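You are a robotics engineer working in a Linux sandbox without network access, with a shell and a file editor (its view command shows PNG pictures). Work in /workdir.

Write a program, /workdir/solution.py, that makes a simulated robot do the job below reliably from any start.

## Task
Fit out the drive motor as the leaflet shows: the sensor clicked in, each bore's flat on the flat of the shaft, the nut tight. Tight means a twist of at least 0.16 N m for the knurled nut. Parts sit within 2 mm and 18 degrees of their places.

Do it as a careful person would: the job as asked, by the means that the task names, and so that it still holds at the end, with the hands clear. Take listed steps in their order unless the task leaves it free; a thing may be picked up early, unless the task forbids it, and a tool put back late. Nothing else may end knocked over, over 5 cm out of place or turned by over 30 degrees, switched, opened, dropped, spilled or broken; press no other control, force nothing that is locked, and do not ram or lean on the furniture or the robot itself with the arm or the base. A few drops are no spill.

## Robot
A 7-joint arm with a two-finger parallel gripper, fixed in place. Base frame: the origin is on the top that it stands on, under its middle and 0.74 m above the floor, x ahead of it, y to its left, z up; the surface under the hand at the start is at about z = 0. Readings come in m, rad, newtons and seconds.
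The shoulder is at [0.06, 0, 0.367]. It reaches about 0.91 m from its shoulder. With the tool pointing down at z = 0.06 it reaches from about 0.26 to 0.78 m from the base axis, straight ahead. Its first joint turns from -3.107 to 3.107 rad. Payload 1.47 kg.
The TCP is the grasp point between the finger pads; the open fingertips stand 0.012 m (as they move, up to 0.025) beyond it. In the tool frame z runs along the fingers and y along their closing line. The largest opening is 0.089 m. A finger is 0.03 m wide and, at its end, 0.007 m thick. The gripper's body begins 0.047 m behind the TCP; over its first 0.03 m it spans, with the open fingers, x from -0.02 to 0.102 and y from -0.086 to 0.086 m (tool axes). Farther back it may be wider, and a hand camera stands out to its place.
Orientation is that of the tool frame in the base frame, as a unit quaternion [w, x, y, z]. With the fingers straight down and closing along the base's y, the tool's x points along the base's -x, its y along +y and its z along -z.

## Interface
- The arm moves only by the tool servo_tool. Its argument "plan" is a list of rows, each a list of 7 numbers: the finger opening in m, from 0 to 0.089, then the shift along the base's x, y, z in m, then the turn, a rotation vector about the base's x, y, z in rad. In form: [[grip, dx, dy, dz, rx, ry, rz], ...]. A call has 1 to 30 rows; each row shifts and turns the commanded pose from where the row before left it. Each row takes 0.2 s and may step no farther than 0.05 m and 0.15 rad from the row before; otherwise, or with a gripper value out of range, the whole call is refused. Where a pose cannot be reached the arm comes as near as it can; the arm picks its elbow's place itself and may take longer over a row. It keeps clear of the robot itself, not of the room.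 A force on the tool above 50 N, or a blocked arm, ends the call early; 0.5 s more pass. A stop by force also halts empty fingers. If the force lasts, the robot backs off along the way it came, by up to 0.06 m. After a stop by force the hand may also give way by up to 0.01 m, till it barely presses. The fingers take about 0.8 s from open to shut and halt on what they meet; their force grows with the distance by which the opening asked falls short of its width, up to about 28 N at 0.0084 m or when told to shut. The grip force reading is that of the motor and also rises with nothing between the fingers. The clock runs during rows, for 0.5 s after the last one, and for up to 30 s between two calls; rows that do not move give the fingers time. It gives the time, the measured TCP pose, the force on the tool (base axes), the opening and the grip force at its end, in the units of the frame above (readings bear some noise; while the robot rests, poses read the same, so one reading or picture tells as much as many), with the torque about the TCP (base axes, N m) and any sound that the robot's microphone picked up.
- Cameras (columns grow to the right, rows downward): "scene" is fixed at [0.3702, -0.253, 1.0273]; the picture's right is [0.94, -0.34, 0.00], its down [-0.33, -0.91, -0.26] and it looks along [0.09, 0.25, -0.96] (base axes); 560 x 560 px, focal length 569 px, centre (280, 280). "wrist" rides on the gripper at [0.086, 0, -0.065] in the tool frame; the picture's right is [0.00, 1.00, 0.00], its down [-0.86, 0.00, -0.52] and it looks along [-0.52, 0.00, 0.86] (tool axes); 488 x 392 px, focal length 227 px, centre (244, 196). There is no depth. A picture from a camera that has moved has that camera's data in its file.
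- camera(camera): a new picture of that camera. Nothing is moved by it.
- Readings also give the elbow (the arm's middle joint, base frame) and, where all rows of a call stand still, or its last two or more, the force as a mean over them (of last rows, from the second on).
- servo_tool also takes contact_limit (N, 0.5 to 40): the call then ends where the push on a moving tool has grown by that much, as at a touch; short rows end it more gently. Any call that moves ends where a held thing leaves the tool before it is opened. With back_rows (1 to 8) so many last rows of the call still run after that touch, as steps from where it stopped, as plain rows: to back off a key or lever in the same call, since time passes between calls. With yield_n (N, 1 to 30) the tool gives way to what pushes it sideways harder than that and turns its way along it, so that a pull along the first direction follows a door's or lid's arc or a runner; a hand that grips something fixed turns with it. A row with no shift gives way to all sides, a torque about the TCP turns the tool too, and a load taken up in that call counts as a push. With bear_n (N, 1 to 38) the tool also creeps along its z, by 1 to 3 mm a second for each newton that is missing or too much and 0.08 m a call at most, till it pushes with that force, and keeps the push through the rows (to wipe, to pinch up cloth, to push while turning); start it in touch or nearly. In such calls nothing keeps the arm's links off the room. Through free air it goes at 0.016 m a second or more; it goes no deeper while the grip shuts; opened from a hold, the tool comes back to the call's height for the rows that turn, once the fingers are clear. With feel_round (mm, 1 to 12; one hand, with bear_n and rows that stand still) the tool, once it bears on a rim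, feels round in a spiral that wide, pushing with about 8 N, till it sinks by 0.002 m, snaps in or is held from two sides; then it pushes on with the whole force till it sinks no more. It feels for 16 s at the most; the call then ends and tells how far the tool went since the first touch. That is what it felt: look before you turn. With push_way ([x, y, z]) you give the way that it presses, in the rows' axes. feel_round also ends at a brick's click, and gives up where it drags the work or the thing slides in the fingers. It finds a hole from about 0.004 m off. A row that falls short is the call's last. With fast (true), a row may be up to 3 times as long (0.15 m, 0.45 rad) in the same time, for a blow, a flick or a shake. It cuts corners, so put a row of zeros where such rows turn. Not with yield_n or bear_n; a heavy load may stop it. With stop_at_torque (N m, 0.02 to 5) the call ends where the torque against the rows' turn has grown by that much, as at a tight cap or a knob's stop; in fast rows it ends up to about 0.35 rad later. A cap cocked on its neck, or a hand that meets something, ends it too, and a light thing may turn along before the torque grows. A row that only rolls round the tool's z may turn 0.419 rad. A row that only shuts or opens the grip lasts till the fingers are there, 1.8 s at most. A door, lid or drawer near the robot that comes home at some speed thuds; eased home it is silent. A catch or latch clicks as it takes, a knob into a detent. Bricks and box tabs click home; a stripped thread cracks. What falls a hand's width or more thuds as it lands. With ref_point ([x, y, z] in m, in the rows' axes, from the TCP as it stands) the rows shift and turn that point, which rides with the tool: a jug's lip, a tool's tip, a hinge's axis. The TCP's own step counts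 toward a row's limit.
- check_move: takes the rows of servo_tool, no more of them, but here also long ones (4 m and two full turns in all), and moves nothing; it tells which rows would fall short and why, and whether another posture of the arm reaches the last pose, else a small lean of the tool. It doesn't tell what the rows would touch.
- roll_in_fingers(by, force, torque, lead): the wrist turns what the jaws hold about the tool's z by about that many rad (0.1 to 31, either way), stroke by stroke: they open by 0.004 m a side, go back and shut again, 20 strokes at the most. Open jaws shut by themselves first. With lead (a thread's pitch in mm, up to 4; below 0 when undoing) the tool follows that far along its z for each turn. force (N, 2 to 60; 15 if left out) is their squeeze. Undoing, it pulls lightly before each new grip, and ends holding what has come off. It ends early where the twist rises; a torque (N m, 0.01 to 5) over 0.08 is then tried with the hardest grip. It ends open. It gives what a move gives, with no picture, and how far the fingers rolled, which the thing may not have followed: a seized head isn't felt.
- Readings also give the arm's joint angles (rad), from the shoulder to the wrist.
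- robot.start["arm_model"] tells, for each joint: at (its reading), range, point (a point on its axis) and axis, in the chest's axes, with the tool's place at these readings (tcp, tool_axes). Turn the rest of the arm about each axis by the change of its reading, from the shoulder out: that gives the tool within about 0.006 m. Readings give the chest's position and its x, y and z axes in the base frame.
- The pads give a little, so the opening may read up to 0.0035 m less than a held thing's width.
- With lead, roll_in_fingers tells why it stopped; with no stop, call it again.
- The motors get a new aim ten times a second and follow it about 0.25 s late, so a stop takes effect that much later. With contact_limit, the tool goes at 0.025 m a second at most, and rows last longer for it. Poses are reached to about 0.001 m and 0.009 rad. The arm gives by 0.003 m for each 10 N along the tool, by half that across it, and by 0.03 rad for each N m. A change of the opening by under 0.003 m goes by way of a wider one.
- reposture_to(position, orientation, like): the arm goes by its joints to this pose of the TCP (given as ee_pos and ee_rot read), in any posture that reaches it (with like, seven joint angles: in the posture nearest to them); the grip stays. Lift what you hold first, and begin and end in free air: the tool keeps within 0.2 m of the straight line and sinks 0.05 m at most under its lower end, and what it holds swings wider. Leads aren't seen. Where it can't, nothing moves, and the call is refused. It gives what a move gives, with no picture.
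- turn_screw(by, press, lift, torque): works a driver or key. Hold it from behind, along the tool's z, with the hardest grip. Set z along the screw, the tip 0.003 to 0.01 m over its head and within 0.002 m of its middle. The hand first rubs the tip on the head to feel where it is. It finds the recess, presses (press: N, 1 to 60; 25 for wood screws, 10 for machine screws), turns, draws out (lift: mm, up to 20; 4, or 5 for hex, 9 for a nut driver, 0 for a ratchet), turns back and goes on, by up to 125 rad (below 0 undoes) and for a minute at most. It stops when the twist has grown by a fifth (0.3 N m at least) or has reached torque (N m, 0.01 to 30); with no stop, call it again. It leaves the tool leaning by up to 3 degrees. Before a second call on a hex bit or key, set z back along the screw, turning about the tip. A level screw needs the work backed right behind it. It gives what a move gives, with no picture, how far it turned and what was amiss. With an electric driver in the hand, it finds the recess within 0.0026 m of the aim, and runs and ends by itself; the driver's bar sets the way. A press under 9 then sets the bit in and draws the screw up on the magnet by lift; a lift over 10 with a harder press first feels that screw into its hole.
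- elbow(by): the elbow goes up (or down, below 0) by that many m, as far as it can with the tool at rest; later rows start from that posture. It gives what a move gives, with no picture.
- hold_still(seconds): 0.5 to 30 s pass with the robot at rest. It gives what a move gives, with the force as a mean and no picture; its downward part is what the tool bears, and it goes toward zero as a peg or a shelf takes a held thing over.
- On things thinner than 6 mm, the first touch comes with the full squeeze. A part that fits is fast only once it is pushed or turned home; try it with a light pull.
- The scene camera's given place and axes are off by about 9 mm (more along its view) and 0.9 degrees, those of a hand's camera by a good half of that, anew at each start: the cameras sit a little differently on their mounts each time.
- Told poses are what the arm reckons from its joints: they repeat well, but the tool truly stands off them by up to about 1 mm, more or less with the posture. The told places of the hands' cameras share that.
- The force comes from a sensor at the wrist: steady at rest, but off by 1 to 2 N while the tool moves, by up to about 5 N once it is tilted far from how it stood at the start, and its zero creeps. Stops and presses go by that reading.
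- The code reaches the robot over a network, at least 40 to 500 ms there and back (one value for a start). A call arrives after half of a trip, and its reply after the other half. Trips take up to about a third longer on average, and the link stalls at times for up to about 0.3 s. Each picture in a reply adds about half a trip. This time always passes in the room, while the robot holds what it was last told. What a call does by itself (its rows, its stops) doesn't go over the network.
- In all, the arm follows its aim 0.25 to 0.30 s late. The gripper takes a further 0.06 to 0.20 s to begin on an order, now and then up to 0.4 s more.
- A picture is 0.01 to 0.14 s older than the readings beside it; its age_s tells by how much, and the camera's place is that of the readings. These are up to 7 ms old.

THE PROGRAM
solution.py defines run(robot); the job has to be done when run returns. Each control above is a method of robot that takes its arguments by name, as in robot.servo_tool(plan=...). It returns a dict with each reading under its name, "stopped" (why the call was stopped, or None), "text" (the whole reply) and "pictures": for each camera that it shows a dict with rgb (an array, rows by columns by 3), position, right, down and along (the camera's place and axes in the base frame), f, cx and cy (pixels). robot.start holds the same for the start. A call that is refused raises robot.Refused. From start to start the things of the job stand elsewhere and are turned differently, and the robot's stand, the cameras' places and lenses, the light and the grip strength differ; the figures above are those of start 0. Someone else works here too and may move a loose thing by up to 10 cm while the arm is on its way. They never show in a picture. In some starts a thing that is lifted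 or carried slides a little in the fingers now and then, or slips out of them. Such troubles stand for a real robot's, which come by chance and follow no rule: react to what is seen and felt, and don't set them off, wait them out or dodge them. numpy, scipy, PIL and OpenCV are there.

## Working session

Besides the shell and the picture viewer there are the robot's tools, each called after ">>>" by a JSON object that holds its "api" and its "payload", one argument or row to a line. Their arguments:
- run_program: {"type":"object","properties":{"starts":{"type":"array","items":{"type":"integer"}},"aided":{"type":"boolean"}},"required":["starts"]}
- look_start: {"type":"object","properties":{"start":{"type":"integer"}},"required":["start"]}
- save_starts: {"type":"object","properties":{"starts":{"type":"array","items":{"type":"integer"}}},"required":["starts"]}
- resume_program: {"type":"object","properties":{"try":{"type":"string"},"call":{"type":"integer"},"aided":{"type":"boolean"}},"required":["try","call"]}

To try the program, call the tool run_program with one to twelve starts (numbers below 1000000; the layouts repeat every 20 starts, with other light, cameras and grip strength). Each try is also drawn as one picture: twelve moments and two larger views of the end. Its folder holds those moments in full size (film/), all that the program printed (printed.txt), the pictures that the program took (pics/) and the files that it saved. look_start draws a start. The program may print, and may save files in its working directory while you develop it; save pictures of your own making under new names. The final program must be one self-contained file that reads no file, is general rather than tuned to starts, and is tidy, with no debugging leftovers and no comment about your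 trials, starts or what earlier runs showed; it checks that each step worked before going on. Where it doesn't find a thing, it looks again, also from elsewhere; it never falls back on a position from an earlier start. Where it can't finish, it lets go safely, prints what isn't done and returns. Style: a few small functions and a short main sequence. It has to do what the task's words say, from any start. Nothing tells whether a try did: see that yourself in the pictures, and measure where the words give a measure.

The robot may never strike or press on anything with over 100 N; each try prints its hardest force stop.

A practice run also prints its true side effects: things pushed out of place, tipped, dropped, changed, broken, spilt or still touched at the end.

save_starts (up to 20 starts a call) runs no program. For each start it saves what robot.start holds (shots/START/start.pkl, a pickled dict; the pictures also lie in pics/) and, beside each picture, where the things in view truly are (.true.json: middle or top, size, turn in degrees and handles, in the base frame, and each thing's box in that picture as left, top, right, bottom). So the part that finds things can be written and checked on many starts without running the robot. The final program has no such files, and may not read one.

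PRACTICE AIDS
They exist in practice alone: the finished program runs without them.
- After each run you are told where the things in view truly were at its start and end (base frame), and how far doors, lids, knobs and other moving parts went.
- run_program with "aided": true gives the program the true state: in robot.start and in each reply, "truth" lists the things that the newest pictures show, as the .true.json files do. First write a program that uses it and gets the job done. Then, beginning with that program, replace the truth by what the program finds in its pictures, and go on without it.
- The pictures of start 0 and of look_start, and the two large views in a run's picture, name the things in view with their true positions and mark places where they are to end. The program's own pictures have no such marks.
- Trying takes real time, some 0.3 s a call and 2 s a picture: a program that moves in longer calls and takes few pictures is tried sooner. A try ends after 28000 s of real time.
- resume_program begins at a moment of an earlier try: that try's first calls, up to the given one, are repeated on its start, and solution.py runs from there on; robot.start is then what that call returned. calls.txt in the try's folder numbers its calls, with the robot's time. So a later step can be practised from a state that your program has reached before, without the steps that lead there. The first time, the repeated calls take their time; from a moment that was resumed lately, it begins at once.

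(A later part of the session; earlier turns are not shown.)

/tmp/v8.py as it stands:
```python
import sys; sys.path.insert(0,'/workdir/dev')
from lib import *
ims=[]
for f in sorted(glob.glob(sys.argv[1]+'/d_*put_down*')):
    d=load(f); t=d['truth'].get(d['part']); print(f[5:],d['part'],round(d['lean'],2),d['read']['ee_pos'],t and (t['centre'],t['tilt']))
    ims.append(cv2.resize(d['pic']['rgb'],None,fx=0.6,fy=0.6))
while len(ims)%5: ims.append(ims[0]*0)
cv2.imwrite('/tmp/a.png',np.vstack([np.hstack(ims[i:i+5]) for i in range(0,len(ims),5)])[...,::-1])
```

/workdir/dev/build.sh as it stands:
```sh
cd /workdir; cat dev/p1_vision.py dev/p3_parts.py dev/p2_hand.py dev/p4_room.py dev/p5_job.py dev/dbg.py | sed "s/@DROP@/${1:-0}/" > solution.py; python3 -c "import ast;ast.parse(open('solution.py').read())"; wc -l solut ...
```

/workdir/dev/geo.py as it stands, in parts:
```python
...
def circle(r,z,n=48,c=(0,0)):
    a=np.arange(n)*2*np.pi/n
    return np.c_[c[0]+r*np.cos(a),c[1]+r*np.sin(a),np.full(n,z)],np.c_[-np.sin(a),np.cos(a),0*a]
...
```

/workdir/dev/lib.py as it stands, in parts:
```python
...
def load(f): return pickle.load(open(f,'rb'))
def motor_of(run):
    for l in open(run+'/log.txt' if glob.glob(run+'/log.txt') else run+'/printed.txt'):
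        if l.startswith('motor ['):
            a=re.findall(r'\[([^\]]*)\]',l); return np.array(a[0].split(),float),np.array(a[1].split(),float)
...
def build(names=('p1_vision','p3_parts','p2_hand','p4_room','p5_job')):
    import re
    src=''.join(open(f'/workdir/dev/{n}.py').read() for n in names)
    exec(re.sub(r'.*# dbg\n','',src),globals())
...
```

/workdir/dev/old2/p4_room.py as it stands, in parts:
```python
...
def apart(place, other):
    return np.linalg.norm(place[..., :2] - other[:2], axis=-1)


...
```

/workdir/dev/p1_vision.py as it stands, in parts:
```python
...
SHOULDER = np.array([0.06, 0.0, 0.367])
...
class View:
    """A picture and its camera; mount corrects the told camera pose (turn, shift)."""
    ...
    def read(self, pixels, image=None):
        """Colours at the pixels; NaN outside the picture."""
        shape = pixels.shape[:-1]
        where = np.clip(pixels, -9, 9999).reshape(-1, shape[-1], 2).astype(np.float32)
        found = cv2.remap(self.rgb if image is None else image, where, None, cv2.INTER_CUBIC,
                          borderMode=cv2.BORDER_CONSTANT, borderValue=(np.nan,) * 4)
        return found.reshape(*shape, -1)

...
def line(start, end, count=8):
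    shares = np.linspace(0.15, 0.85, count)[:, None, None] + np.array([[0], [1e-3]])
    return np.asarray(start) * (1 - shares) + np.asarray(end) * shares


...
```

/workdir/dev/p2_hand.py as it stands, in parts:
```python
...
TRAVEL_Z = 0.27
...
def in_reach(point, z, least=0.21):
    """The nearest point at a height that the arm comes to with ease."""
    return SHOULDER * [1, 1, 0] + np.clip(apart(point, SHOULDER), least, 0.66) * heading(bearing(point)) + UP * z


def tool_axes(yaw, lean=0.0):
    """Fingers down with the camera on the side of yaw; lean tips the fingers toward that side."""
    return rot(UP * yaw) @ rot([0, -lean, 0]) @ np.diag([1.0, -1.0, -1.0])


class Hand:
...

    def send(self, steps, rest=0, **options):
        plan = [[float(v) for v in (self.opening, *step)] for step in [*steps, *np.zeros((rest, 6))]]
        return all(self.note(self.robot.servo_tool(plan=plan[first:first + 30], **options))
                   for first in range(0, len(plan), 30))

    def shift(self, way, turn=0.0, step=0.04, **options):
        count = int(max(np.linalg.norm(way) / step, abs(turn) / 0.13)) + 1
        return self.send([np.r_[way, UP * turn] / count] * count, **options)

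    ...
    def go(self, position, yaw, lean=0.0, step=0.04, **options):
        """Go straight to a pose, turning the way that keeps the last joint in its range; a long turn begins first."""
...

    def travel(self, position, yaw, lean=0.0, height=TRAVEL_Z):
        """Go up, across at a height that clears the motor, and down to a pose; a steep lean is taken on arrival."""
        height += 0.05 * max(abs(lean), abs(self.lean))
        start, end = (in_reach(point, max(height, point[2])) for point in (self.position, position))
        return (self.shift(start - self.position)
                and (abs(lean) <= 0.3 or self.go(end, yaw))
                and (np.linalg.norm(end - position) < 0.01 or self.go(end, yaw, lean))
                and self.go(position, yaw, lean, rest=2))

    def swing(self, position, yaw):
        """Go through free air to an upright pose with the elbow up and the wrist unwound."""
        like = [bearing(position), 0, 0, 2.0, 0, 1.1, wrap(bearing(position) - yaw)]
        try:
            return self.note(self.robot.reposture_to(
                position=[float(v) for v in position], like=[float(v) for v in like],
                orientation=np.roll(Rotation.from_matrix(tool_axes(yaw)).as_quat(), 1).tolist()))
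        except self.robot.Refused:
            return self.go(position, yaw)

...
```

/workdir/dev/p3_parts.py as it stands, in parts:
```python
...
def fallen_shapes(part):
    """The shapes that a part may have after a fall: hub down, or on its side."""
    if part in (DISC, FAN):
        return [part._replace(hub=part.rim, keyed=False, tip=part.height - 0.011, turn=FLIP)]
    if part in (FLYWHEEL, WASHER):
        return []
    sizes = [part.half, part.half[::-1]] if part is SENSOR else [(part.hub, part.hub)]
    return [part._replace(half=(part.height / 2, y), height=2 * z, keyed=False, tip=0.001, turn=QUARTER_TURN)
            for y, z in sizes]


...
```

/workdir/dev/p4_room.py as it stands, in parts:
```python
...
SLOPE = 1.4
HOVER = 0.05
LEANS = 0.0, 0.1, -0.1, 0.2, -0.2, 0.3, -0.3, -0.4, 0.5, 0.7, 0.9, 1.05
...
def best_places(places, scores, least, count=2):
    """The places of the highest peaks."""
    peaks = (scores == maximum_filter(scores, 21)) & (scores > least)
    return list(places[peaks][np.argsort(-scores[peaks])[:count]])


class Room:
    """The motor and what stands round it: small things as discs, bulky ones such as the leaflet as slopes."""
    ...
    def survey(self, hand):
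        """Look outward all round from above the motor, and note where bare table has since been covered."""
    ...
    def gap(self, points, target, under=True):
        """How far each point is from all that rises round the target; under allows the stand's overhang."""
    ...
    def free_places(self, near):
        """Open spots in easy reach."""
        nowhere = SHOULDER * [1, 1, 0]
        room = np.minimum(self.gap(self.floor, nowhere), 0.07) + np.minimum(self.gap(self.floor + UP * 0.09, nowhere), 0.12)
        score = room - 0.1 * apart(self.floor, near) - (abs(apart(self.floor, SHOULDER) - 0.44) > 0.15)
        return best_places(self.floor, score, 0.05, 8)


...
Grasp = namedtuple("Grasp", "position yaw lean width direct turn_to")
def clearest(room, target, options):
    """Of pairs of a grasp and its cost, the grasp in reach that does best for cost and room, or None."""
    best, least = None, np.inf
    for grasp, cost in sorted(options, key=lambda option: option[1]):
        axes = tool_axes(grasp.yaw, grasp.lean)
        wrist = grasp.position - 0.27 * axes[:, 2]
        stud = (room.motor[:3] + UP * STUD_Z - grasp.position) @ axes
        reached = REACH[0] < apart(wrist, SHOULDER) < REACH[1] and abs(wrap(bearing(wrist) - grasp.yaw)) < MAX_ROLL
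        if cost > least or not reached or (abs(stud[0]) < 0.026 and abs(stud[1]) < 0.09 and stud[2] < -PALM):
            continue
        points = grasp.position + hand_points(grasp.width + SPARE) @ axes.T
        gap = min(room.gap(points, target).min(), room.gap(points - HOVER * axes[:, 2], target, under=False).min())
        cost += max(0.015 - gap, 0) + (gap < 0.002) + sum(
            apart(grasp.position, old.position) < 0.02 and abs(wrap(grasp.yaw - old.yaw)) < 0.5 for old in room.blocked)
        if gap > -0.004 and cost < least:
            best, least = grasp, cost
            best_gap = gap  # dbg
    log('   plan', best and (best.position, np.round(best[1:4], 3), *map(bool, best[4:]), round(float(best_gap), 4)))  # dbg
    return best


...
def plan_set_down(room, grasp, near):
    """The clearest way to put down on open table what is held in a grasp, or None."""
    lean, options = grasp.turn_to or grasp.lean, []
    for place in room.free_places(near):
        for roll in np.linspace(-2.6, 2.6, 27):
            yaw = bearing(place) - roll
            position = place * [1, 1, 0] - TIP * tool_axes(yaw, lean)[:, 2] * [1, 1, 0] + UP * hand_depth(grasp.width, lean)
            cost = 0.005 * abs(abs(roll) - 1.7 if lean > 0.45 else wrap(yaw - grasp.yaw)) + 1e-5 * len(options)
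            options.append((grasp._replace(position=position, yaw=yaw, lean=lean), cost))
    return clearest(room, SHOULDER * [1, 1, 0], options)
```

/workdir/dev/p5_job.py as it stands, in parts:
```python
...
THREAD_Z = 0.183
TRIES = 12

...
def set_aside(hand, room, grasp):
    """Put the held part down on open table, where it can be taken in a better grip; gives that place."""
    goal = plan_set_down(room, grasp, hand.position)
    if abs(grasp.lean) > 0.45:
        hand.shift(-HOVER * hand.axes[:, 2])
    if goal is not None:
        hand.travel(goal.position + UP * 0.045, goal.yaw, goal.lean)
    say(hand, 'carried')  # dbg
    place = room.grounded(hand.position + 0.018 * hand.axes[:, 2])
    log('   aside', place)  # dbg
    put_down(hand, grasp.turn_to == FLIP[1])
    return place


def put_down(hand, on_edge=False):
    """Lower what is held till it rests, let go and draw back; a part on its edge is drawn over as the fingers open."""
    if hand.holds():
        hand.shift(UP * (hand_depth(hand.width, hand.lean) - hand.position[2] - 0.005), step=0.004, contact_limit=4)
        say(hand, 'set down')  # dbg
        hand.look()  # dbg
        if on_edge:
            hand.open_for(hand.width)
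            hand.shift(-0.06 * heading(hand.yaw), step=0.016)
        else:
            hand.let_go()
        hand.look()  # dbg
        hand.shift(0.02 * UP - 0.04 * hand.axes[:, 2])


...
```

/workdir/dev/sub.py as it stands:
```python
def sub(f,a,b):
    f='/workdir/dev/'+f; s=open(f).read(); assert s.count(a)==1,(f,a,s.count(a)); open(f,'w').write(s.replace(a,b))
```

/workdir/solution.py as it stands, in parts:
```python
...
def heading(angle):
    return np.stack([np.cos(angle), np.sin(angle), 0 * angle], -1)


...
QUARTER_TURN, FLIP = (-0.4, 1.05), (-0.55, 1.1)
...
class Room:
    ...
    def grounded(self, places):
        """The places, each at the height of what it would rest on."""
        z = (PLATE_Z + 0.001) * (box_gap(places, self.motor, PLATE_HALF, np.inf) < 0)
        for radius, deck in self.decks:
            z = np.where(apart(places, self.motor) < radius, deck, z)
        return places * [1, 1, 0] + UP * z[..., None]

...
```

```bash
cd /workdir; cat > /tmp/e8.py <<'EOF'
import sys; sys.path.insert(0,'/workdir/dev')
from sub import sub
sub('p2_hand.py','''    def send(self, steps, rest=0, **options):
        plan = [[float(v) for v in (self.opening, *step)] for step in [*steps, *np.zeros((rest, 6))]]
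''','''    def send(self, steps, rest=0, shut=0, **options):
        """Run steps, the first shut of them with the grip shut, and then rest rows that stand still."""
        plan = [[float(v) for v in (self.opening * (k >= shut), *step)] for k, step in enumerate([*steps, *np.zeros((rest, 6))])]
''')
sub('p5_job.py','''hand.shift(-0.06 * heading(hand.yaw), step=0.016)''','''hand.shift(-0.09 * heading(hand.yaw), step=0.016, shut=2)''')
EOF
python3 /tmp/e8.py; sh dev/build.sh xx-xxxxx; sed -i 's/^TRIES = 12/TRIES = 3/' solution.py; grep -n "set down" runs/033_start86/log.txt | cut -c1-60 | head -2; grep -n "set down" runs/033_start87/log.txt | cut -c1-60 | head -2;  grep "thing left" runs/033_start87/log.txt | cut -c1-60 | head -2; awk '{printf "%s:%s:%s ", $1,$2,substr($4,1,3)}' runs/033_start86/calls.txt | cut -c700-1150; echo; awk '{printf "%s:%s:%s ", $1,$2,substr($4,1,3)}' runs/033_start87/calls.txt | cut -c700-1150
```

```text
1066 solution.py
29:   set down: t=131.9 p=[0.3523, 0.0363, 0.0252] F=[-1.2, 
40:   set down: t=178.8 p=[0.3473, 0.0511, 0.0265] F=[-0.8, 
43:   set down: t=185.6 p=[0.2821, -0.1919, 0.0262] F=[-0.2,
   carried: t=111.2 p=[0.5887, 0.2516, 0.0691] F=[-0.3, 0.1,
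   carried: t=253.5 p=[0.2747, -0.2191, 0.3246] F=[-0.3, 0.3
60:112.7:ser 61:114.6:ser 62:116.2:ser 63:118.7:ser 64:122.8:ser 65:125.7:ser 66:128.3:ser 67:131.9:ser 68:132.4:cam 69:134.2:ser 70:134.5:cam 71:136.0:ser 72:139.1:ser 73:141.9:ser 74:143.4:ser 75:144.5:ser 76:145.6:ser 77:147.9:ser 78:148.2:cam 79:151.7:ser 80:152.9:ser 81:154.7:ser 82:157.2:ser 83:157.6:cam 84:159.3:ser 85:162.0:ser 86:163.9:ser 87:165.4:ser 88:167.7:ser 89:169.8:ser 90:172.7:ser 91:175.3:ser 92:178.8:ser 93:179.1:cam 94:180.9:

.3:ser 61:100.0:ser 62:101.5:ser 63:103.6:ser 64:105.4:ser 65:108.2:ser 66:111.2:ser 67:113.3:ser 68:116.1:ser 69:117.4:ser 70:118.9:ser 71:119.9:ser 72:122.0:ser 73:122.1:cam 74:124.3:ser 75:126.6:ser 76:129.6:ser 77:129.8:cam 78:132.7:ser 79:132.8:cam 80:135.7:ser 81:135.9:cam 82:138.8:ser 83:138.9:cam 84:141.9:ser 85:142.0:cam 86:144.9:ser 87:145.0:cam 88:147.1:ser 89:150.9:ser 90:152.9:ser 91:153.1:cam 92:155.4:ser 93:160.5:ser 94:162.3:ser 95
```

>>> {"api": "resume_program", "payload": {
  "try": "033_start86",
  "call": 71,
  "aided": true
}}

```text
start 86: the program ran to its end; ended at 321 s after 98 calls; force stops 0; side effects: none; picture: runs/034_start86/film.png
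truly, at the start (base frame, m): shaft spacer middle [0.427, 0.08, 0.005], turned -110.0 degrees; magnet disc middle [0.522, -0.363, 0.007], turned -147.0 degrees; cooling fan middle [0.628, -0.209, 0.01], turned -3.0 degrees; iron flywheel middle [0.304, -0.239, 0.012], turned -7.0 degrees; belt pulley middle [0.244, 0.147, 0.01], turned -56.0 degrees; thrust washer middle [0.58, -0.325, 0.014], turned -45.0 degrees; speed sensor middle [0.479, -0.273, 0.012], turned -13.0 degrees; knurled nut middle [0.471, 0.057, 0.007], turned 39.0 degrees
truly, at the end (base frame, m): magnet disc middle [0.46, -0.135, 0.105], turned -39.0 degrees; cooling fan middle [0.628, -0.209, 0.01], turned -3.0 degrees; iron flywheel middle [0.304, -0.239, 0.012], turned -7.0 degrees; belt pulley middle [0.244, 0.147, 0.01], turned -56.0 degrees; thrust washer middle [0.58, -0.325, 0.014], turned -45.0 degrees; speed sensor middle [0.479, -0.273, 0.012], turned -13.0 degrees; knurled nut middle [0.471, 0.057, 0.007], turned 39.0 degrees; motor leaflet middle [0.588, 0.147, 0.133], turned -42.0 degrees
kinds xx-xxxxx
Not fitted: speed sensor, shaft spacer, cooling fan, iron flywheel, belt pulley, thrust washer, knurled nut
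```

>>> {"api": "resume_program", "payload": {
  "try": "033_start87",
  "call": 68,
  "aided": true
}}

```text
start 87: the program ran to its end; ended at 259 s after 84 calls; force stops 0; side effects: none; picture: runs/035_start87/film.png
truly, at the start (base frame, m): shaft spacer middle [0.27, 0.331, 0.005], turned -105.0 degrees; magnet disc middle [0.618, 0.291, 0.007], turned -99.0 degrees; cooling fan middle [0.406, 0.469, 0.01], turned 175.0 degrees; iron flywheel middle [0.291, 0.065, 0.012], turned 77.0 degrees; belt pulley middle [0.442, 0.179, 0.01], turned 103.0 degrees; thrust washer middle [0.573, 0.403, 0.014], turned 45.0 degrees; speed sensor middle [0.342, 0.402, 0.012], turned 48.0 degrees; knurled nut middle [0.21, 0.231, 0.007], turned 25.0 degrees; motor leaflet middle [0.154, 0.505, 0.133], turned 46.0 degrees
truly, at the end (base frame, m): magnet disc middle [0.382, 0.283, 0.105], turned 44.0 degrees; cooling fan middle [0.406, 0.469, 0.01], turned 175.0 degrees; iron flywheel middle [0.291, 0.065, 0.012], turned 77.0 degrees; belt pulley middle [0.442, 0.179, 0.01], turned 103.0 degrees; thrust washer middle [0.573, 0.403, 0.014], turned 45.0 degrees; speed sensor middle [0.342, 0.402, 0.012], turned 48.0 degrees; knurled nut middle [0.21, 0.231, 0.007], turned 25.0 degrees; motor leaflet middle [0.154, 0.505, 0.133], turned 46.0 degrees
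kinds xx-xxxxx
Not fitted: speed sensor, shaft spacer, cooling fan, iron flywheel, belt pulley, thrust washer, knurled nut
```

```bash
cd /workdir; for r in $(ls -t runs | head -2); do python3 dev/events.py runs/$r | sed 's/\[array[^|]*\])\]//g' | cut -c1-600;  python3 /tmp/v8.py "runs/$r"; done
```

```text
035_start87 disc0 askew180 aside | disc1 askew0
035_start87/d_016_wrist_put_down.pkl magnet disc 1.1 [0.5897, 0.2511, 0.0262] ([0.603, 0.228, 0.021], 86)
035_start87/d_017_wrist_put_down.pkl magnet disc 1.1 [0.5405, 0.3259, 0.0268] ([0.574, 0.271, 0.007], 0)
034_start86 disc0 askew180 aside | disc1 q0.24 NO GRIP@0.030 ([0.366, 0.057, 0.007], 0, 25) 
034_start86/d_016_wrist_put_down.pkl magnet disc 1.1 [0.3536, 0.0372, 0.028] ([0.354, 0.012, 0.021], 86)
034_start86/d_017_wrist_put_down.pkl magnet disc 1.1 [0.3518, 0.1273, 0.0285] ([0.352, 0.055, 0.007], 0)
```

```bash
cd /workdir; cat > /tmp/e9.py <<'EOF'
import sys; sys.path.insert(0,'/workdir/dev')
from sub import sub
sub('p5_job.py','''    place = room.grounded(hand.position + 0.018 * hand.axes[:, 2])
''','''    on_edge = grasp.turn_to == FLIP[1]
    place = room.grounded(hand.position + 0.018 * hand.axes[:, 2] - 0.05 * on_edge * heading(hand.yaw))
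''')
sub('p5_job.py','put_down(hand, grasp.turn_to == FLIP[1])','put_down(hand, on_edge)')
EOF
python3 /tmp/e9.py; sh dev/build.sh x--txxxx; sed -i 's/^TRIES = 12/TRIES = 5/' solution.py
```

```text
1067 solution.py
```

>>> {"api": "run_program", "payload": {
  "starts": [88,89,90,91],
  "aided": true
}}

```text
start 88: the program ran to its end; ended at 480 s after 203 calls; force stops 0; side effects: none; picture: runs/036_start88/film.png
truly, at the start (base frame, m): shaft spacer middle [0.538, 0.098, 0.005], turned 35.0 degrees; magnet disc middle [0.656, -0.373, 0.007], turned -8.0 degrees; cooling fan middle [0.741, -0.139, 0.01], turned 108.0 degrees; iron flywheel middle [0.352, 0.23, 0.012], turned 166.0 degrees; belt pulley middle [0.367, -0.127, 0.01], turned -155.0 degrees; thrust washer middle [0.615, -0.29, 0.014], turned -45.0 degrees; speed sensor middle [0.39, 0.007, 0.012], turned 70.0 degrees; knurled nut middle [0.317, 0.027, 0.007], turned -25.0 degrees; motor leaflet middle [0.647, 0.196, 0.133], turned -43.0 degrees
truly, at the end (base frame, m): cooling fan middle [0.495, -0.099, 0.121], turned -44.0 degrees; iron flywheel middle [0.352, 0.23, 0.012], turned 166.0 degrees; belt pulley middle [0.367, -0.127, 0.01], turned -155.0 degrees; thrust washer middle [0.615, -0.29, 0.014], turned -45.0 degrees; speed sensor middle [0.39, 0.007, 0.012], turned 70.0 degrees; knurled nut middle [0.317, 0.027, 0.007], turned -25.0 degrees; motor leaflet middle [0.648, 0.198, 0.133], turned -43.0 degrees
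truly, parts that move: service kit box front wall turns from 90 (shut) to 0 (open) degrees: 0 at the start, 0 to 0 on the way, -0 at the end; service kit box wall top turns from 90 (shut) to 0 (open) degrees: 0 at the start, 0 to 0 on the way, 0 at the end; service kit box inner wall turns from 90 (shut) to 0 (open) degrees: 0 at the start, 0 to 0 on the way, -0 at the end; service kit box right front ear turns from 90 (shut) to 0 (open) degrees: 0 at the start, 0 to 0 on the way, 0 at the end; service kit box right side turns from 90 (shut) to 0 (open) degrees: 0 at the start, 0 to 0 on the way, 0 at the end; service kit box left side turns from 90 (shut) to 0 (open) degrees: 0 at the start, 0 to 0 on the way, 0 at the end; service kit box left front ear turns from 90 (shut) to 0 (open) degrees: 0 at the start, 0 to 0 on the way, 0 at the end; service kit box back wall turns from 90 (shut) to 0 (open) degrees: -0 at the start, -0 to -0 on the way, 0 at the end
kinds x--txxxx
Not fitted: speed sensor, iron flywheel, belt pulley, thrust washer, knurled nut

start 89: the program ran to its end; ended at 257 s after 142 calls; force stops 0; side effects: none; picture: runs/036_start89/film.png
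truly, at the start (base frame, m): shaft spacer middle [0.254, -0.091, 0.005], turned 27.0 degrees; magnet disc middle [0.497, -0.16, 0.007], turned 153.0 degrees; cooling fan middle [0.718, -0.283, 0.01], turned -179.0 degrees; iron flywheel middle [0.42, 0.13, 0.012], turned 136.0 degrees; belt pulley middle [0.274, 0.02, 0.01], turned -154.0 degrees; thrust washer middle [0.544, -0.219, 0.014], turned -45.0 degrees; speed sensor middle [0.326, 0.079, 0.012], turned 121.0 degrees; knurled nut middle [0.319, -0.066, 0.007], turned -160.0 degrees; motor leaflet middle [0.581, 0.274, 0.133], turned -43.0 degrees
truly, at the end (base frame, m): cooling fan middle [0.425, -0.028, 0.121], turned -46.0 degrees; iron flywheel middle [0.42, 0.13, 0.012], turned 136.0 degrees; belt pulley middle [0.274, 0.02, 0.01], turned -154.0 degrees; thrust washer middle [0.544, -0.219, 0.014], turned -45.0 degrees; speed sensor middle [0.326, 0.079, 0.012], turned 121.0 degrees; knurled nut middle [0.319, -0.066, 0.007], turned -160.0 degrees; motor leaflet middle [0.581, 0.274, 0.133], turned -43.0 degrees
kinds x--txxxx
Not fitted: speed sensor, iron flywheel, belt pulley, thrust washer, knurled nut

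start 90: the program ran to its end; ended at 694 s after 322 calls; force stops 0; side effects: none; picture: runs/036_start90/film.png
truly, at the start (base frame, m): shaft spacer middle [0.435, -0.029, 0.005], turned -6.0 degrees; magnet disc middle [0.67, -0.314, 0.007], turned -112.0 degrees; cooling fan middle [0.514, -0.481, 0.01], turned 77.0 degrees; iron flywheel middle [0.28, -0.02, 0.012], turned -35.0 degrees; belt pulley middle [0.403, 0.033, 0.01], turned -53.0 degrees; thrust washer middle [0.58, -0.396, 0.014], turned -45.0 degrees; speed sensor middle [0.564, -0.304, 0.012], turned 99.0 degrees; knurled nut middle [0.284, -0.148, 0.007], turned -103.0 degrees
truly, at the end (base frame, m): magnet disc middle [0.46, -0.205, 0.105], turned -46.0 degrees; cooling fan middle [0.147, 0.201, 0.01], turned -141.0 degrees; iron flywheel middle [0.28, -0.02, 0.012], turned -35.0 degrees; belt pulley middle [0.403, 0.033, 0.01], turned -53.0 degrees; thrust washer middle [0.58, -0.396, 0.014], turned -45.0 degrees; speed sensor middle [0.564, -0.304, 0.012], turned 99.0 degrees; knurled nut middle [0.284, -0.148, 0.007], turned -103.0 degrees; remote control middle [-0.021, 0.311, 0.009], turned -51.0 degrees; flat oil bottle middle [-0.127, 0.2, 0.01], turned -41.0 degrees; service kit box inner wall middle [-0.144, 0.342, 0.002], turned to -0.0 degrees (shut 90.0, open 0.0); service kit box right front ear middle [-0.092, 0.468, 0.002], turned to -0.0 degrees (shut 90.0, open 0.0)
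truly, parts that move: service kit box inner wall turns from 90 (shut) to 0 (open) degrees: -0 at the start, -0 to -0 on the way, -0 at the end; service kit box right front ear turns from 90 (shut) to 0 (open) degrees: -0 at the start, -0 to -0 on the way, -0 at the end; service kit box wall top turns from 90 (shut) to 0 (open) degrees: -0 at the start, -0 to -0 on the way, -0 at the end; service kit box front wall turns from 90 (shut) to 0 (open) degrees: -0 at the start, -0 to -0 on the way, -0 at the end; service kit box left front ear turns from 90 (shut) to 0 (open) degrees: -0 at the start, -0 to -0 on the way, -0 at the end
kinds x--txxxx
Not fitted: speed sensor, cooling fan, iron flywheel, belt pulley, thrust washer, knurled nut

start 91: the program ran to its end; ended at 498 s after 278 calls; force stops 0; side effects: none; picture: runs/036_start91/film.png
truly, at the start (base frame, m): shaft spacer middle [0.321, 0.445, 0.005], turned -150.0 degrees; magnet disc middle [0.305, 0.653, 0.007], turned 120.0 degrees; cooling fan middle [0.384, 0.372, 0.01], turned 117.0 degrees; iron flywheel middle [0.16, 0.272, 0.012], turned 75.0 degrees; belt pulley middle [0.025, 0.395, 0.01], turned 19.0 degrees; thrust washer middle [0.361, 0.615, 0.014], turned 45.0 degrees; speed sensor middle [0.255, 0.445, 0.012], turned 81.0 degrees; knurled nut middle [0.023, 0.516, 0.007], turned -178.0 degrees
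truly, at the end (base frame, m): magnet disc middle [0.169, 0.495, 0.105], turned 45.0 degrees; cooling fan middle [-0.201, 0.382, 0.01], turned 90.0 degrees; iron flywheel middle [0.16, 0.272, 0.012], turned 75.0 degrees; belt pulley middle [0.025, 0.395, 0.01], turned 19.0 degrees; thrust washer middle [0.361, 0.615, 0.014], turned 45.0 degrees; speed sensor middle [0.255, 0.445, 0.012], turned 81.0 degrees; knurled nut middle [0.023, 0.516, 0.007], turned -178.0 degrees; motor leaflet middle [-0.05, 0.703, 0.133], turned 38.0 degrees
kinds x--txxxx
Not fitted: speed sensor, cooling fan, iron flywheel, belt pulley, thrust washer, knurled nut
```

```bash
cd /workdir; r=$(ls -t runs | head -1 | cut -c1-3); python3 dev/events.py runs/${r}_* | sed 's/\[array[^|]*\])\]//g' | cut -c1-600;  python3 /tmp/v8.py "runs/${r}_*"
```

```text
036_start88 spacer0 | disc0 | fan0 askew0 aside | fan1 askew180 aside | fan2 q0.31 aside | fan3 SLID[10.  -0.3 -5.5  0.7]t4 q0.26 F F F F aside | fan4
036_start89 spacer0 SLID[ 0.7 -0.5  0.2 -9.8]t0 | disc0 LEFT[ 0.44 -0.06  0.25]row 24 q0.27 | disc1 f | fan0 askew0 aside | fan1 q0.3
036_start90 spacer0 | disc0 | fan0 askew0 aside | fan1 q0.22 ([0.304, 0.26, 0.01], 180, 34)  askew180 LEFT[0.28 0.28 0.32]row 7 | fan2 q0.03 ([0.136, 0.203, 0.01], 180, 43) [] askew180 TRAVEL FAILED@0.315 TRAVEL FAILED@0.327 askew180 LEFT[0.17 0.21 0.08]row 1 | fan3 q0.14 ([0.185, 0.198, 0.01], 180, 52)  askew180 NO GRIP@0.041 askew180 NO GRIP@0.048 askew180 NO GRIP@0.040 comb comb NOPLAN comb NOPLAN ([0.148, 0.203, 0.01], 180, 78) [] askew180 NO GRIP@0.038 comb NOPLAN comb NOPLAN
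036_start91 spacer0 SLID[ 0.   0.  -4.4  4.1]t0 | disc0 | fan0 askew0 aside | fan1 askew180 LEFT[-0.17  0.42  0.05]row 3 ([-0.202, 0.438, 0.01], 180, 36)  askew180 NO GRIP@0.039 askew180 NO GRIP@0.039 comb comb NOPLAN comb
036_start88/d_026_wrist_put_down.pkl cooling fan 1.1 [-0.1576, 0.5189, 0.0423] ([-0.126, 0.529, 0.041], 98)
036_start88/d_027_wrist_put_down.pkl cooling fan 1.1 [-0.2417, 0.4891, 0.0416] ([-0.186, 0.513, 0.013], 180)
036_start88/d_030_wrist_put_down.pkl cooling fan 1.1 [-0.2064, 0.5021, 0.0409] ([-0.183, 0.512, 0.043], 86)
036_start88/d_031_wrist_put_down.pkl cooling fan 1.1 [-0.2879, 0.4653, 0.041] ([-0.261, 0.484, 0.013], 0)
036_start88/d_033_wrist_put_down.pkl cooling fan 0.0 [-0.2051, 0.4865, 0.0379] ([-0.22, 0.482, 0.013], 0)
036_start88/d_034_wrist_put_down.pkl cooling fan 0.0 [-0.2051, 0.4866, 0.0379] ([-0.22, 0.482, 0.013], 0)
036_start88/d_039_wrist_put_down.pkl cooling fan 0.0 [0.3896, -0.2647, 0.0363] ([0.402, -0.261, 0.01], 0)
036_start88/d_040_wrist_put_down.pkl cooling fan -0.0 [0.3896, -0.2647, 0.0362] ([0.402, -0.261, 0.01], 0)
036_start89/d_031_wrist_put_down.pkl cooling fan -0.48 [0.6547, -0.285, 0.0423] ([0.655, -0.284, 0.01], 0)
036_start89/d_032_wrist_put_down.pkl cooling fan -0.48 [0.671, -0.1958, 0.0424] ([0.66, -0.253, 0.01], 0)
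036_start90/d_026_wrist_put_down.pkl cooling fan 1.1 [0.315, 0.1657, 0.0362] ([0.324, 0.132, 0.038], 112)
036_start90/d_027_wrist_put_down.pkl cooling fan 1.1 [0.2901, 0.2525, 0.036] ([0.308, 0.22, 0.027], 134)
036_start91/d_026_wrist_put_down.pkl cooling fan 1.11 [-0.1254, 0.4331, 0.0248] ([-0.098, 0.443, 0.028], 131)
036_start91/d_027_wrist_put_down.pkl cooling fan 1.1 [-0.2105, 0.4038, 0.0249] ([-0.165, 0.42, 0.016], 153)
```

```bash
cd /workdir; cat > /tmp/e10.py <<'EOF'
import sys; sys.path.insert(0,'/workdir/dev')
from sub import sub
sub('p3_parts.py','tip=part.height - 0.011, turn=FLIP','tip=0.002, turn=FLIP')
sub('p4_room.py','''        score = room - 0.1 * apart(self.floor, near) - (abs(apart(self.floor, SHOULDER) - 0.44) > 0.15)
        return best_places(self.floor, score, 0.05, 8)''','''        easy = (abs(apart(self.floor, SHOULDER) - 0.46) < 0.15) & (apart(self.floor, self.motor) < 0.3)
        return best_places(self.floor, easy * (room - 0.1 * apart(self.floor, near)), 0.02, 6)''')
sub('p4_room.py','''        """Open spots in easy reach."""''','''        """Open spots near the motor and in easy reach, the best first."""''')
sub('p4_room.py','''    for place in room.free_places(near):
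''','''    for rank, place in enumerate(room.free_places(near)):
''')
sub('p4_room.py',' + 1e-5 * len(options)',' + 0.003 * rank')
EOF
python3 /tmp/e10.py; cat > /tmp/v9.py <<'EOF'
import sys; sys.path.insert(0,'/workdir/dev')
import lib; from lib import *
lib.build(); from lib import *
class H:
    def __init__(s,views): s.views=views
    def wait_over(s,p): pass
    def look_round(s,*a,**k): return s.views
ims=[]
for run in sorted(glob.glob('runs/02[34]_start*'))[:22]:
    n=int(run.split('start')[1])
    if run.startswith('runs/024') and n<70: continue
    ds=[load(f) for f in sorted(glob.glob(run+'/d_*wrist_survey*'))[:6]]; m=motor_of(run)[0]
    room=Room(m); room.survey(H([View(d['pic'],d['mount']) for d in ds]))
    im=np.dstack([np.clip(room.gap(room.floor,SHOULDER*[1,1,0])*2000+80,0,255)]*3).astype(np.uint8).copy()
    px=lambda p:(int((p[1]-room.floor[0,0,1])/0.005),int((p[0]-room.floor[0,0,0])/0.005))
    ps=room.free_places(m)
    for p in ps: cv2.circle(im,px(p),3,(0,0,255),-1)
    out=[]
    for w,lean,to,col in ((0.078,-0.55,1.1,(0,200,0)),(0.02,-0.4,1.05,(255,0,0)),(0.02,0.0,None,(0,200,255))):
        g=plan_set_down(room,Grasp(m,0.3,lean,w,False,to),m); out.append(g is not None)
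        if g: cv2.line(im,px(g.position),px(g.position-0.2*tool_axes(g.yaw,g.lean)[:,2]),col,2); cv2.circle(im,px(g.position),5,col,1)
    print(n,len(ps),out,end='; '); ims.append(im[::-1,::-1])
cv2.imwrite('/tmp/a.png',np.vstack([np.hstack(ims[i:i+5]) for i in range(0,20,5)]))
EOF
time python3 /tmp/v9.py
```

```text
60 4 [True, True, True]; 61 6 [True, True, True]; 62 6 [True, True, True]; 63 6 [True, True, True]; 64 5 [True, True, True]; 65 6 [True, True, True]; 66 6 [True, True, True]; 67 6 [True, True, True]; 68 5 [True, True, True]; 69 5 [True, True, True]; 70 6 [True, True, True]; 71 6 [True, True, True]; 72 6 [True, True, True]; 73 5 [True, True, True]; 74 6 [True, True, True]; 75 6 [True, True, True]; 76 6 [True, True, True]; 77 6 [True, True, True]; 78 5 [True, True, True]; 79 5 [True, True, True]; 
real	0m36.005s
user	0m34.851s
sys	0m1.476s
```

View /tmp/a.png

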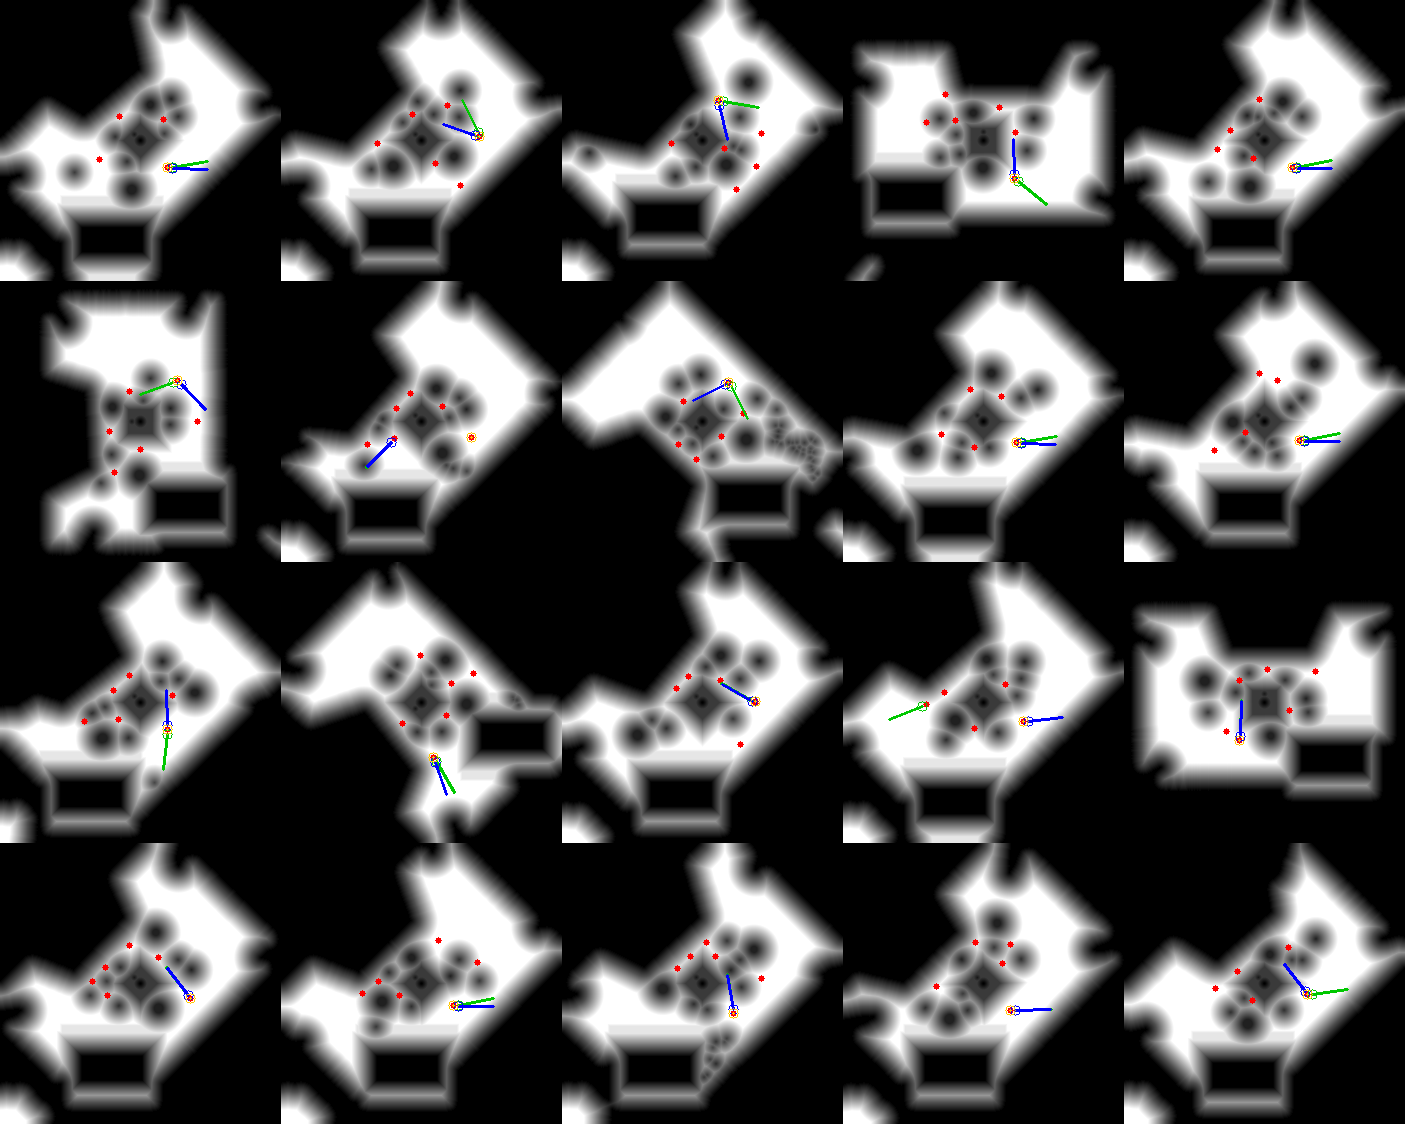

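```bash
cd /workdir; cat > /tmp/e11.py <<'EOF'
import sys; sys.path.insert(0,'/workdir/dev')
from sub import sub
sub('p4_room.py','''        cost += max(0.015 - gap, 0)''','''        if grasp.lean == FLIP[1]:
            gap = min(gap, room.gap(points - DRAG * heading(grasp.yaw), target).min())
        cost += max(0.015 - gap, 0)''')
sub('p4_room.py','HOVER = 0.05','HOVER, DRAG = 0.05, 0.09')
sub('p5_job.py','-0.09 * heading(hand.yaw)','-DRAG * heading(hand.yaw)')
EOF
python3 /tmp/e11.py; sh dev/build.sh x--txxxx; sed -i 's/^TRIES = 12/TRIES = 5/' solution.py
```

```text
1069 solution.py
```

>>> {"api": "run_program", "payload": {
  "starts": [88,90,91,92,93],
  "aided": true
}}

```text
start 88: the program ran to its end; ended at 256 s after 117 calls; force stops 0; side effects: none; picture: runs/037_start88/film.png
truly, at the start (base frame, m): shaft spacer middle [0.538, 0.098, 0.005], turned 35.0 degrees; magnet disc middle [0.656, -0.373, 0.007], turned -8.0 degrees; cooling fan middle [0.741, -0.139, 0.01], turned 108.0 degrees; iron flywheel middle [0.352, 0.23, 0.012], turned 166.0 degrees; belt pulley middle [0.367, -0.127, 0.01], turned -155.0 degrees; thrust washer middle [0.615, -0.29, 0.014], turned -45.0 degrees; speed sensor middle [0.39, 0.007, 0.012], turned 70.0 degrees; knurled nut middle [0.317, 0.027, 0.007], turned -25.0 degrees; motor leaflet middle [0.647, 0.196, 0.133], turned -43.0 degrees
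truly, at the end (base frame, m): cooling fan middle [0.495, -0.099, 0.121], turned -41.0 degrees; iron flywheel middle [0.352, 0.23, 0.012], turned 166.0 degrees; belt pulley middle [0.367, -0.127, 0.01], turned -155.0 degrees; thrust washer middle [0.615, -0.29, 0.014], turned -45.0 degrees; speed sensor middle [0.39, 0.007, 0.012], turned 70.0 degrees; knurled nut middle [0.317, 0.027, 0.007], turned -25.0 degrees; motor leaflet middle [0.647, 0.197, 0.133], turned -43.0 degrees
kinds x--txxxx
Not fitted: speed sensor, iron flywheel, belt pulley, thrust washer, knurled nut

start 90: the program ran to its end; ended at 239 s after 118 calls; force stops 0; side effects: none; picture: runs/037_start90/film.png
truly, at the start (base frame, m): shaft spacer middle [0.435, -0.029, 0.005], turned -6.0 degrees; magnet disc middle [0.67, -0.314, 0.007], turned -112.0 degrees; cooling fan middle [0.514, -0.481, 0.01], turned 77.0 degrees; iron flywheel middle [0.28, -0.02, 0.012], turned -35.0 degrees; belt pulley middle [0.403, 0.033, 0.01], turned -53.0 degrees; thrust washer middle [0.58, -0.396, 0.014], turned -45.0 degrees; speed sensor middle [0.564, -0.304, 0.012], turned 99.0 degrees; knurled nut middle [0.284, -0.148, 0.007], turned -103.0 degrees
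truly, at the end (base frame, m): cooling fan middle [0.46, -0.205, 0.121], turned -45.0 degrees; iron flywheel middle [0.28, -0.02, 0.012], turned -35.0 degrees; belt pulley middle [0.403, 0.033, 0.01], turned -53.0 degrees; thrust washer middle [0.58, -0.396, 0.014], turned -45.0 degrees; speed sensor middle [0.564, -0.304, 0.012], turned 99.0 degrees; knurled nut middle [0.284, -0.148, 0.007], turned -103.0 degrees; motor leaflet middle [0.618, 0.065, 0.133], turned -50.0 degrees
kinds x--txxxx
Not fitted: speed sensor, iron flywheel, belt pulley, thrust washer, knurled nut

start 91: the program ran to its end; ended at 394 s after 219 calls; force stops 0; side effects: none; picture: runs/037_start91/film.png
truly, at the start (base frame, m): shaft spacer middle [0.321, 0.445, 0.005], turned -150.0 degrees; magnet disc middle [0.305, 0.653, 0.007], turned 120.0 degrees; cooling fan middle [0.384, 0.372, 0.01], turned 117.0 degrees; iron flywheel middle [0.16, 0.272, 0.012], turned 75.0 degrees; belt pulley middle [0.025, 0.395, 0.01], turned 19.0 degrees; thrust washer middle [0.361, 0.615, 0.014], turned 45.0 degrees; speed sensor middle [0.255, 0.445, 0.012], turned 81.0 degrees; knurled nut middle [0.023, 0.516, 0.007], turned -178.0 degrees
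truly, at the end (base frame, m): cooling fan middle [0.17, 0.495, 0.121], turned 45.0 degrees; iron flywheel middle [0.16, 0.272, 0.012], turned 75.0 degrees; belt pulley middle [0.025, 0.395, 0.01], turned 19.0 degrees; thrust washer middle [0.361, 0.615, 0.014], turned 45.0 degrees; speed sensor middle [0.255, 0.445, 0.012], turned 81.0 degrees; knurled nut middle [0.023, 0.516, 0.007], turned -178.0 degrees; motor leaflet middle [-0.051, 0.704, 0.133], turned 38.0 degrees
kinds x--txxxx
Not fitted: speed sensor, iron flywheel, belt pulley, thrust washer, knurled nut

start 92: the program ran to its end; ended at 377 s after 190 calls; force stops 0; side effects: none; picture: runs/037_start92/film.png
truly, at the start (base frame, m): shaft spacer middle [0.373, 0.188, 0.005], turned 146.0 degrees; magnet disc middle [0.67, -0.351, 0.007], turned 120.0 degrees; cooling fan middle [0.699, -0.157, 0.01], turned -65.0 degrees; iron flywheel middle [0.299, 0.258, 0.012], turned 15.0 degrees; belt pulley middle [0.332, 0.114, 0.01], turned -109.0 degrees; thrust washer middle [0.58, -0.255, 0.014], turned -45.0 degrees; speed sensor middle [0.378, -0.216, 0.012], turned 119.0 degrees; knurled nut middle [0.636, -0.081, 0.007], turned 60.0 degrees; motor leaflet middle [0.685, 0.145, 0.133], turned -40.0 degrees
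truly, at the end (base frame, m): cooling fan middle [0.459, -0.064, 0.121], turned -46.0 degrees; iron flywheel middle [0.299, 0.258, 0.012], turned 15.0 degrees; thrust washer middle [0.58, -0.255, 0.014], turned -45.0 degrees; speed sensor middle [0.378, -0.216, 0.012], turned 119.0 degrees; knurled nut middle [0.636, -0.081, 0.007], turned 60.0 degrees; motor leaflet middle [0.685, 0.145, 0.133], turned -40.0 degrees
kinds x--txxxx
Not fitted: speed sensor, iron flywheel, belt pulley, thrust washer, knurled nut

start 93: the program ran to its end; ended at 322 s after 201 calls; force stops 0; side effects: none; picture: runs/037_start93/film.png
truly, at the start (base frame, m): shaft spacer middle [0.634, -0.148, 0.005], turned -24.0 degrees; magnet disc middle [0.701, -0.308, 0.007], turned 148.0 degrees; cooling fan middle [0.714, -0.115, 0.01], turned -131.0 degrees; iron flywheel middle [0.407, 0.04, 0.012], turned 140.0 degrees; belt pulley middle [0.346, -0.171, 0.01], turned 79.0 degrees; thrust washer middle [0.615, -0.29, 0.014], turned -45.0 degrees; speed sensor middle [0.527, -0.262, 0.012], turned -173.0 degrees; knurled nut middle [0.311, 0.086, 0.007], turned -96.0 degrees; motor leaflet middle [0.767, 0.088, 0.133], turned -49.0 degrees
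truly, at the end (base frame, m): cooling fan middle [0.495, -0.099, 0.121], turned -45.0 degrees; iron flywheel middle [0.407, 0.04, 0.012], turned 140.0 degrees; belt pulley middle [0.346, -0.171, 0.01], turned 79.0 degrees; thrust washer middle [0.615, -0.29, 0.014], turned -45.0 degrees; speed sensor middle [0.527, -0.262, 0.012], turned -173.0 degrees; knurled nut middle [0.311, 0.086, 0.007], turned -96.0 degrees; motor leaflet middle [0.767, 0.088, 0.133], turned -49.0 degrees
kinds x--txxxx
Not fitted: speed sensor, iron flywheel, belt pulley, thrust washer, knurled nut
```

```bash
cd /workdir; r=$(ls -t runs | head -1 | cut -c1-3); python3 dev/events.py runs/${r}_* | sed 's/\[array[^|]*\])\]//g' | cut -c1-600;  python3 /tmp/v8.py "runs/${r}_*" | cut -c5-12,39-
```

```text
037_start88 spacer0 SLID[ 0.7  0.2 -2.1 -1.3]t0 | disc0 | fan0 askew0 aside | fan1 q0.3
037_start90 spacer0 | disc0 | fan0 askew0 aside | fan1
037_start91 spacer0 | disc0 F f | fan0 askew0 aside | fan1 askew180 aside | fan2 q0.12 ([-0.192, 0.439, 0.01], 180, 38)  askew180 NO GRIP@0.049 askew180 LEFT[-0.14  0.43  0.32]row 24 | fan3 q0.05 ([0.041, 0.596, 0.01], 0, 50) 
037_start92 spacer0 | disc0 | fan0 askew0 NO GRIP@0.043 ([0.778, -0.172, 0.01], 0, 32)  askew0 aside | fan1 q0.12 ([0.376, -0.301, 0.01], 180, 42)  askew180 aside | fan2
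037_start93 spacer0 | disc0 | fan0 askew0 q0.28 NOPLAN ([0.684, -0.067, 0.01], 0, 30)  askew0 aside | fan1 q0.27 askew180 q0.34 askew180 NO GRIP@0.031 ([0.426, 0.316, 0.01], 180, 44)  askew180 aside | fan2 q0.32
start88/ooling fan -0.41 [0.7093, -0.1026, 0.0499] ([0.709, -0.103, 0.018], 6)
start88/ooling fan -0.42 [0.6692, -0.1837, 0.0506] ([0.696, -0.128, 0.01], 0)
start90/ooling fan -0.39 [0.4857, -0.4914, 0.0419] ([0.485, -0.493, 0.01], 0)
start90/ooling fan -0.39 [0.5253, -0.4106, 0.0422] ([0.499, -0.463, 0.01], 0)
start91/ooling fan 1.1 [0.3816, 0.3902, 0.0342] ([0.395, 0.362, 0.035], 114)
start91/ooling fan 1.1 [0.3567, 0.4449, 0.0344] ([0.373, 0.412, 0.025], 136)
start91/ooling fan 0.0 [-0.1235, 0.4303, 0.0388] ([-0.13, 0.437, 0.01], 178)
start91/ooling fan 0.01 [-0.2008, 0.3847, 0.0392] ([-0.192, 0.439, 0.01], 180)
start92/ooling fan 1.1 [0.2914, -0.2991, 0.0414] ([0.261, -0.293, 0.039], 102)
start92/ooling fan 1.1 [0.3722, -0.3158, 0.0414] ([0.337, -0.309, 0.029], 126)
start92/ooling fan 1.1 [0.3922, -0.3469, 0.0505] ([0.37, -0.35, 0.039], 86)
start92/ooling fan 1.09 [0.4417, -0.3411, 0.0504] ([0.445, -0.341, 0.01], 0)
start93/ooling fan 1.1 [0.4822, 0.2067, 0.0408] ([0.494, 0.177, 0.039], 104)
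start93/ooling fan 1.1 [0.4475, 0.2899, 0.0405] ([0.461, 0.257, 0.028], 127)
start93/ooling fan 1.1 [0.4566, 0.2147, 0.0515] ([0.465, 0.195, 0.039], 85)
start93/ooling fan 1.1 [0.4193, 0.2972, 0.0513] ([0.43, 0.274, 0.01], 0)
```

```bash
cd /workdir; for s in 88 90 91; do awk "/^cooling fan 0/,/zzz/" runs/037_start$s/log.txt | grep -B2 -A0 "carried" | sed 's/array//g; s/  */ /g' | cut -c1-420 | head -$([ $s = 91 ] && echo 7 || echo 3); echo; done
```

```text
 gripped: t=174.3 p=[0.7396, -0.1339, 0.0421] F=[0.4, 1.3, 1.1] w=0.0231 q=[0.1, 1.2, -0.3, 1.0, -0.4, 0.9, -1.3]
 plan (([ 0.4833, -0.3625, 0.0247]), ([-0.293, 1.1 , 0.024]), False, True, 0.041)
 carried: t=181.2 p=[0.7088, -0.103, 0.3232] F=[0.2, 0.8, 0.1] w=0.0231 q=[0.0, 1.1, -0.3, 0.3, -0.1, 1.8, -1.2] out of reach, approached as far as the arm can: row 5 (row 5: the arm is stretched; short by 0.001 m and 0.087 rad)

 gripped: t=161.2 p=[0.511, -0.4819, 0.0421] F=[-0.3, -0.4, 0.4] w=0.024 q=[-0.7, 1.1, -0.3, 1.4, 1.1, 0.9, 1.1]
 plan (([ 0.4291, -0.4591, 0.0247]), ([-0.272, 1.1 , 0.024]), False, True, 0.0283)
 carried: t=168.2 p=[0.4848, -0.4916, 0.3242] F=[0.0, -0.2, -0.2] w=0.024 q=[-1.0, 1.1, -0.3, 0.3, 0.6, 1.9, 1.1] out of reach, approached as far as the arm can: row 7 (row 7: the arm is stretched; short by 0.001 m and 0.052 rad)

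 gripped: t=146.8 p=[0.3883, 0.37, 0.0423] F=[0.0, -0.7, 0.0] w=0.0231 q=[0.4, 0.8, 0.3, 1.9, 0.5, 0.7, 0.8]
 plan (([0.3817, 0.3905, 0.0247]), ([-1.158, 1.1 , 0.024]), False, True, 0.0139)
 carried: t=157.9 p=[0.3813, 0.3901, 0.0689] F=[-0.4, -0.4, 0.0] w=0.0231 q=[1.1, 1.2, 0.2, 1.2, -0.8, 1.8, 2.7]
--
 gripped: t=190.2 p=[0.3601, 0.408, 0.0314] F=[0.9, -0.3, 2.3] w=0.0772 q=[0.3, 0.8, 0.5, 2.1, 1.0, 0.2, 0.9]
 plan (([-0.1236, 0.4289, 0.0247]), ([0.528, 1.1 , 0.078]), False, True, 0.0252)
 carried: t=198.9 p=[-0.1234, 0.4295, 0.3246] F=[-0.1, -0.4, -0.1] w=0.0768 q=[1.1, -0.0, 0.9, 2.1, 0.0, 1.1, 1.4] out of reach, approached as far as the arm can: row 1 (row 1: the arm would meet the robot's body; short by 0.0 m and 0.105 rad)
```

```bash
cd /workdir; cat > /tmp/e12.py <<'EOF'
import sys; sys.path.insert(0,'/workdir/dev')
from sub import sub
s=open('/workdir/dev/p2_hand.py').read()
a=s.index('    def travel('); b=s.index('    def swing(')
s=s[:a]+'''    def travel(self, position, yaw, lean=0.0, height=TRAVEL_Z):
        """Go up, across at a height that clears the motor (upright, if a lean is steep), and down to a pose."""
        steepest = max(abs(lean), abs(self.lean))
        start, end = (in_reach(point, max(height + 0.05 * steepest, point[2])) for point in (self.position, position))
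        return (self.shift(start - self.position)
                and (steepest < 0.35 or self.go(start, self.yaw) and self.go(end, yaw))
                and (np.linalg.norm(end - position) < 0.01 or self.go(end, yaw, lean))
                and self.go(position, yaw, lean, rest=2))

'''+s[b:]
open('/workdir/dev/p2_hand.py','w').write(s)
EOF
python3 /tmp/e12.py; sh dev/build.sh 0; mkdir -p dev/old4; cp dev/p*.py dev/old4/
```

```text
1069 solution.py
```

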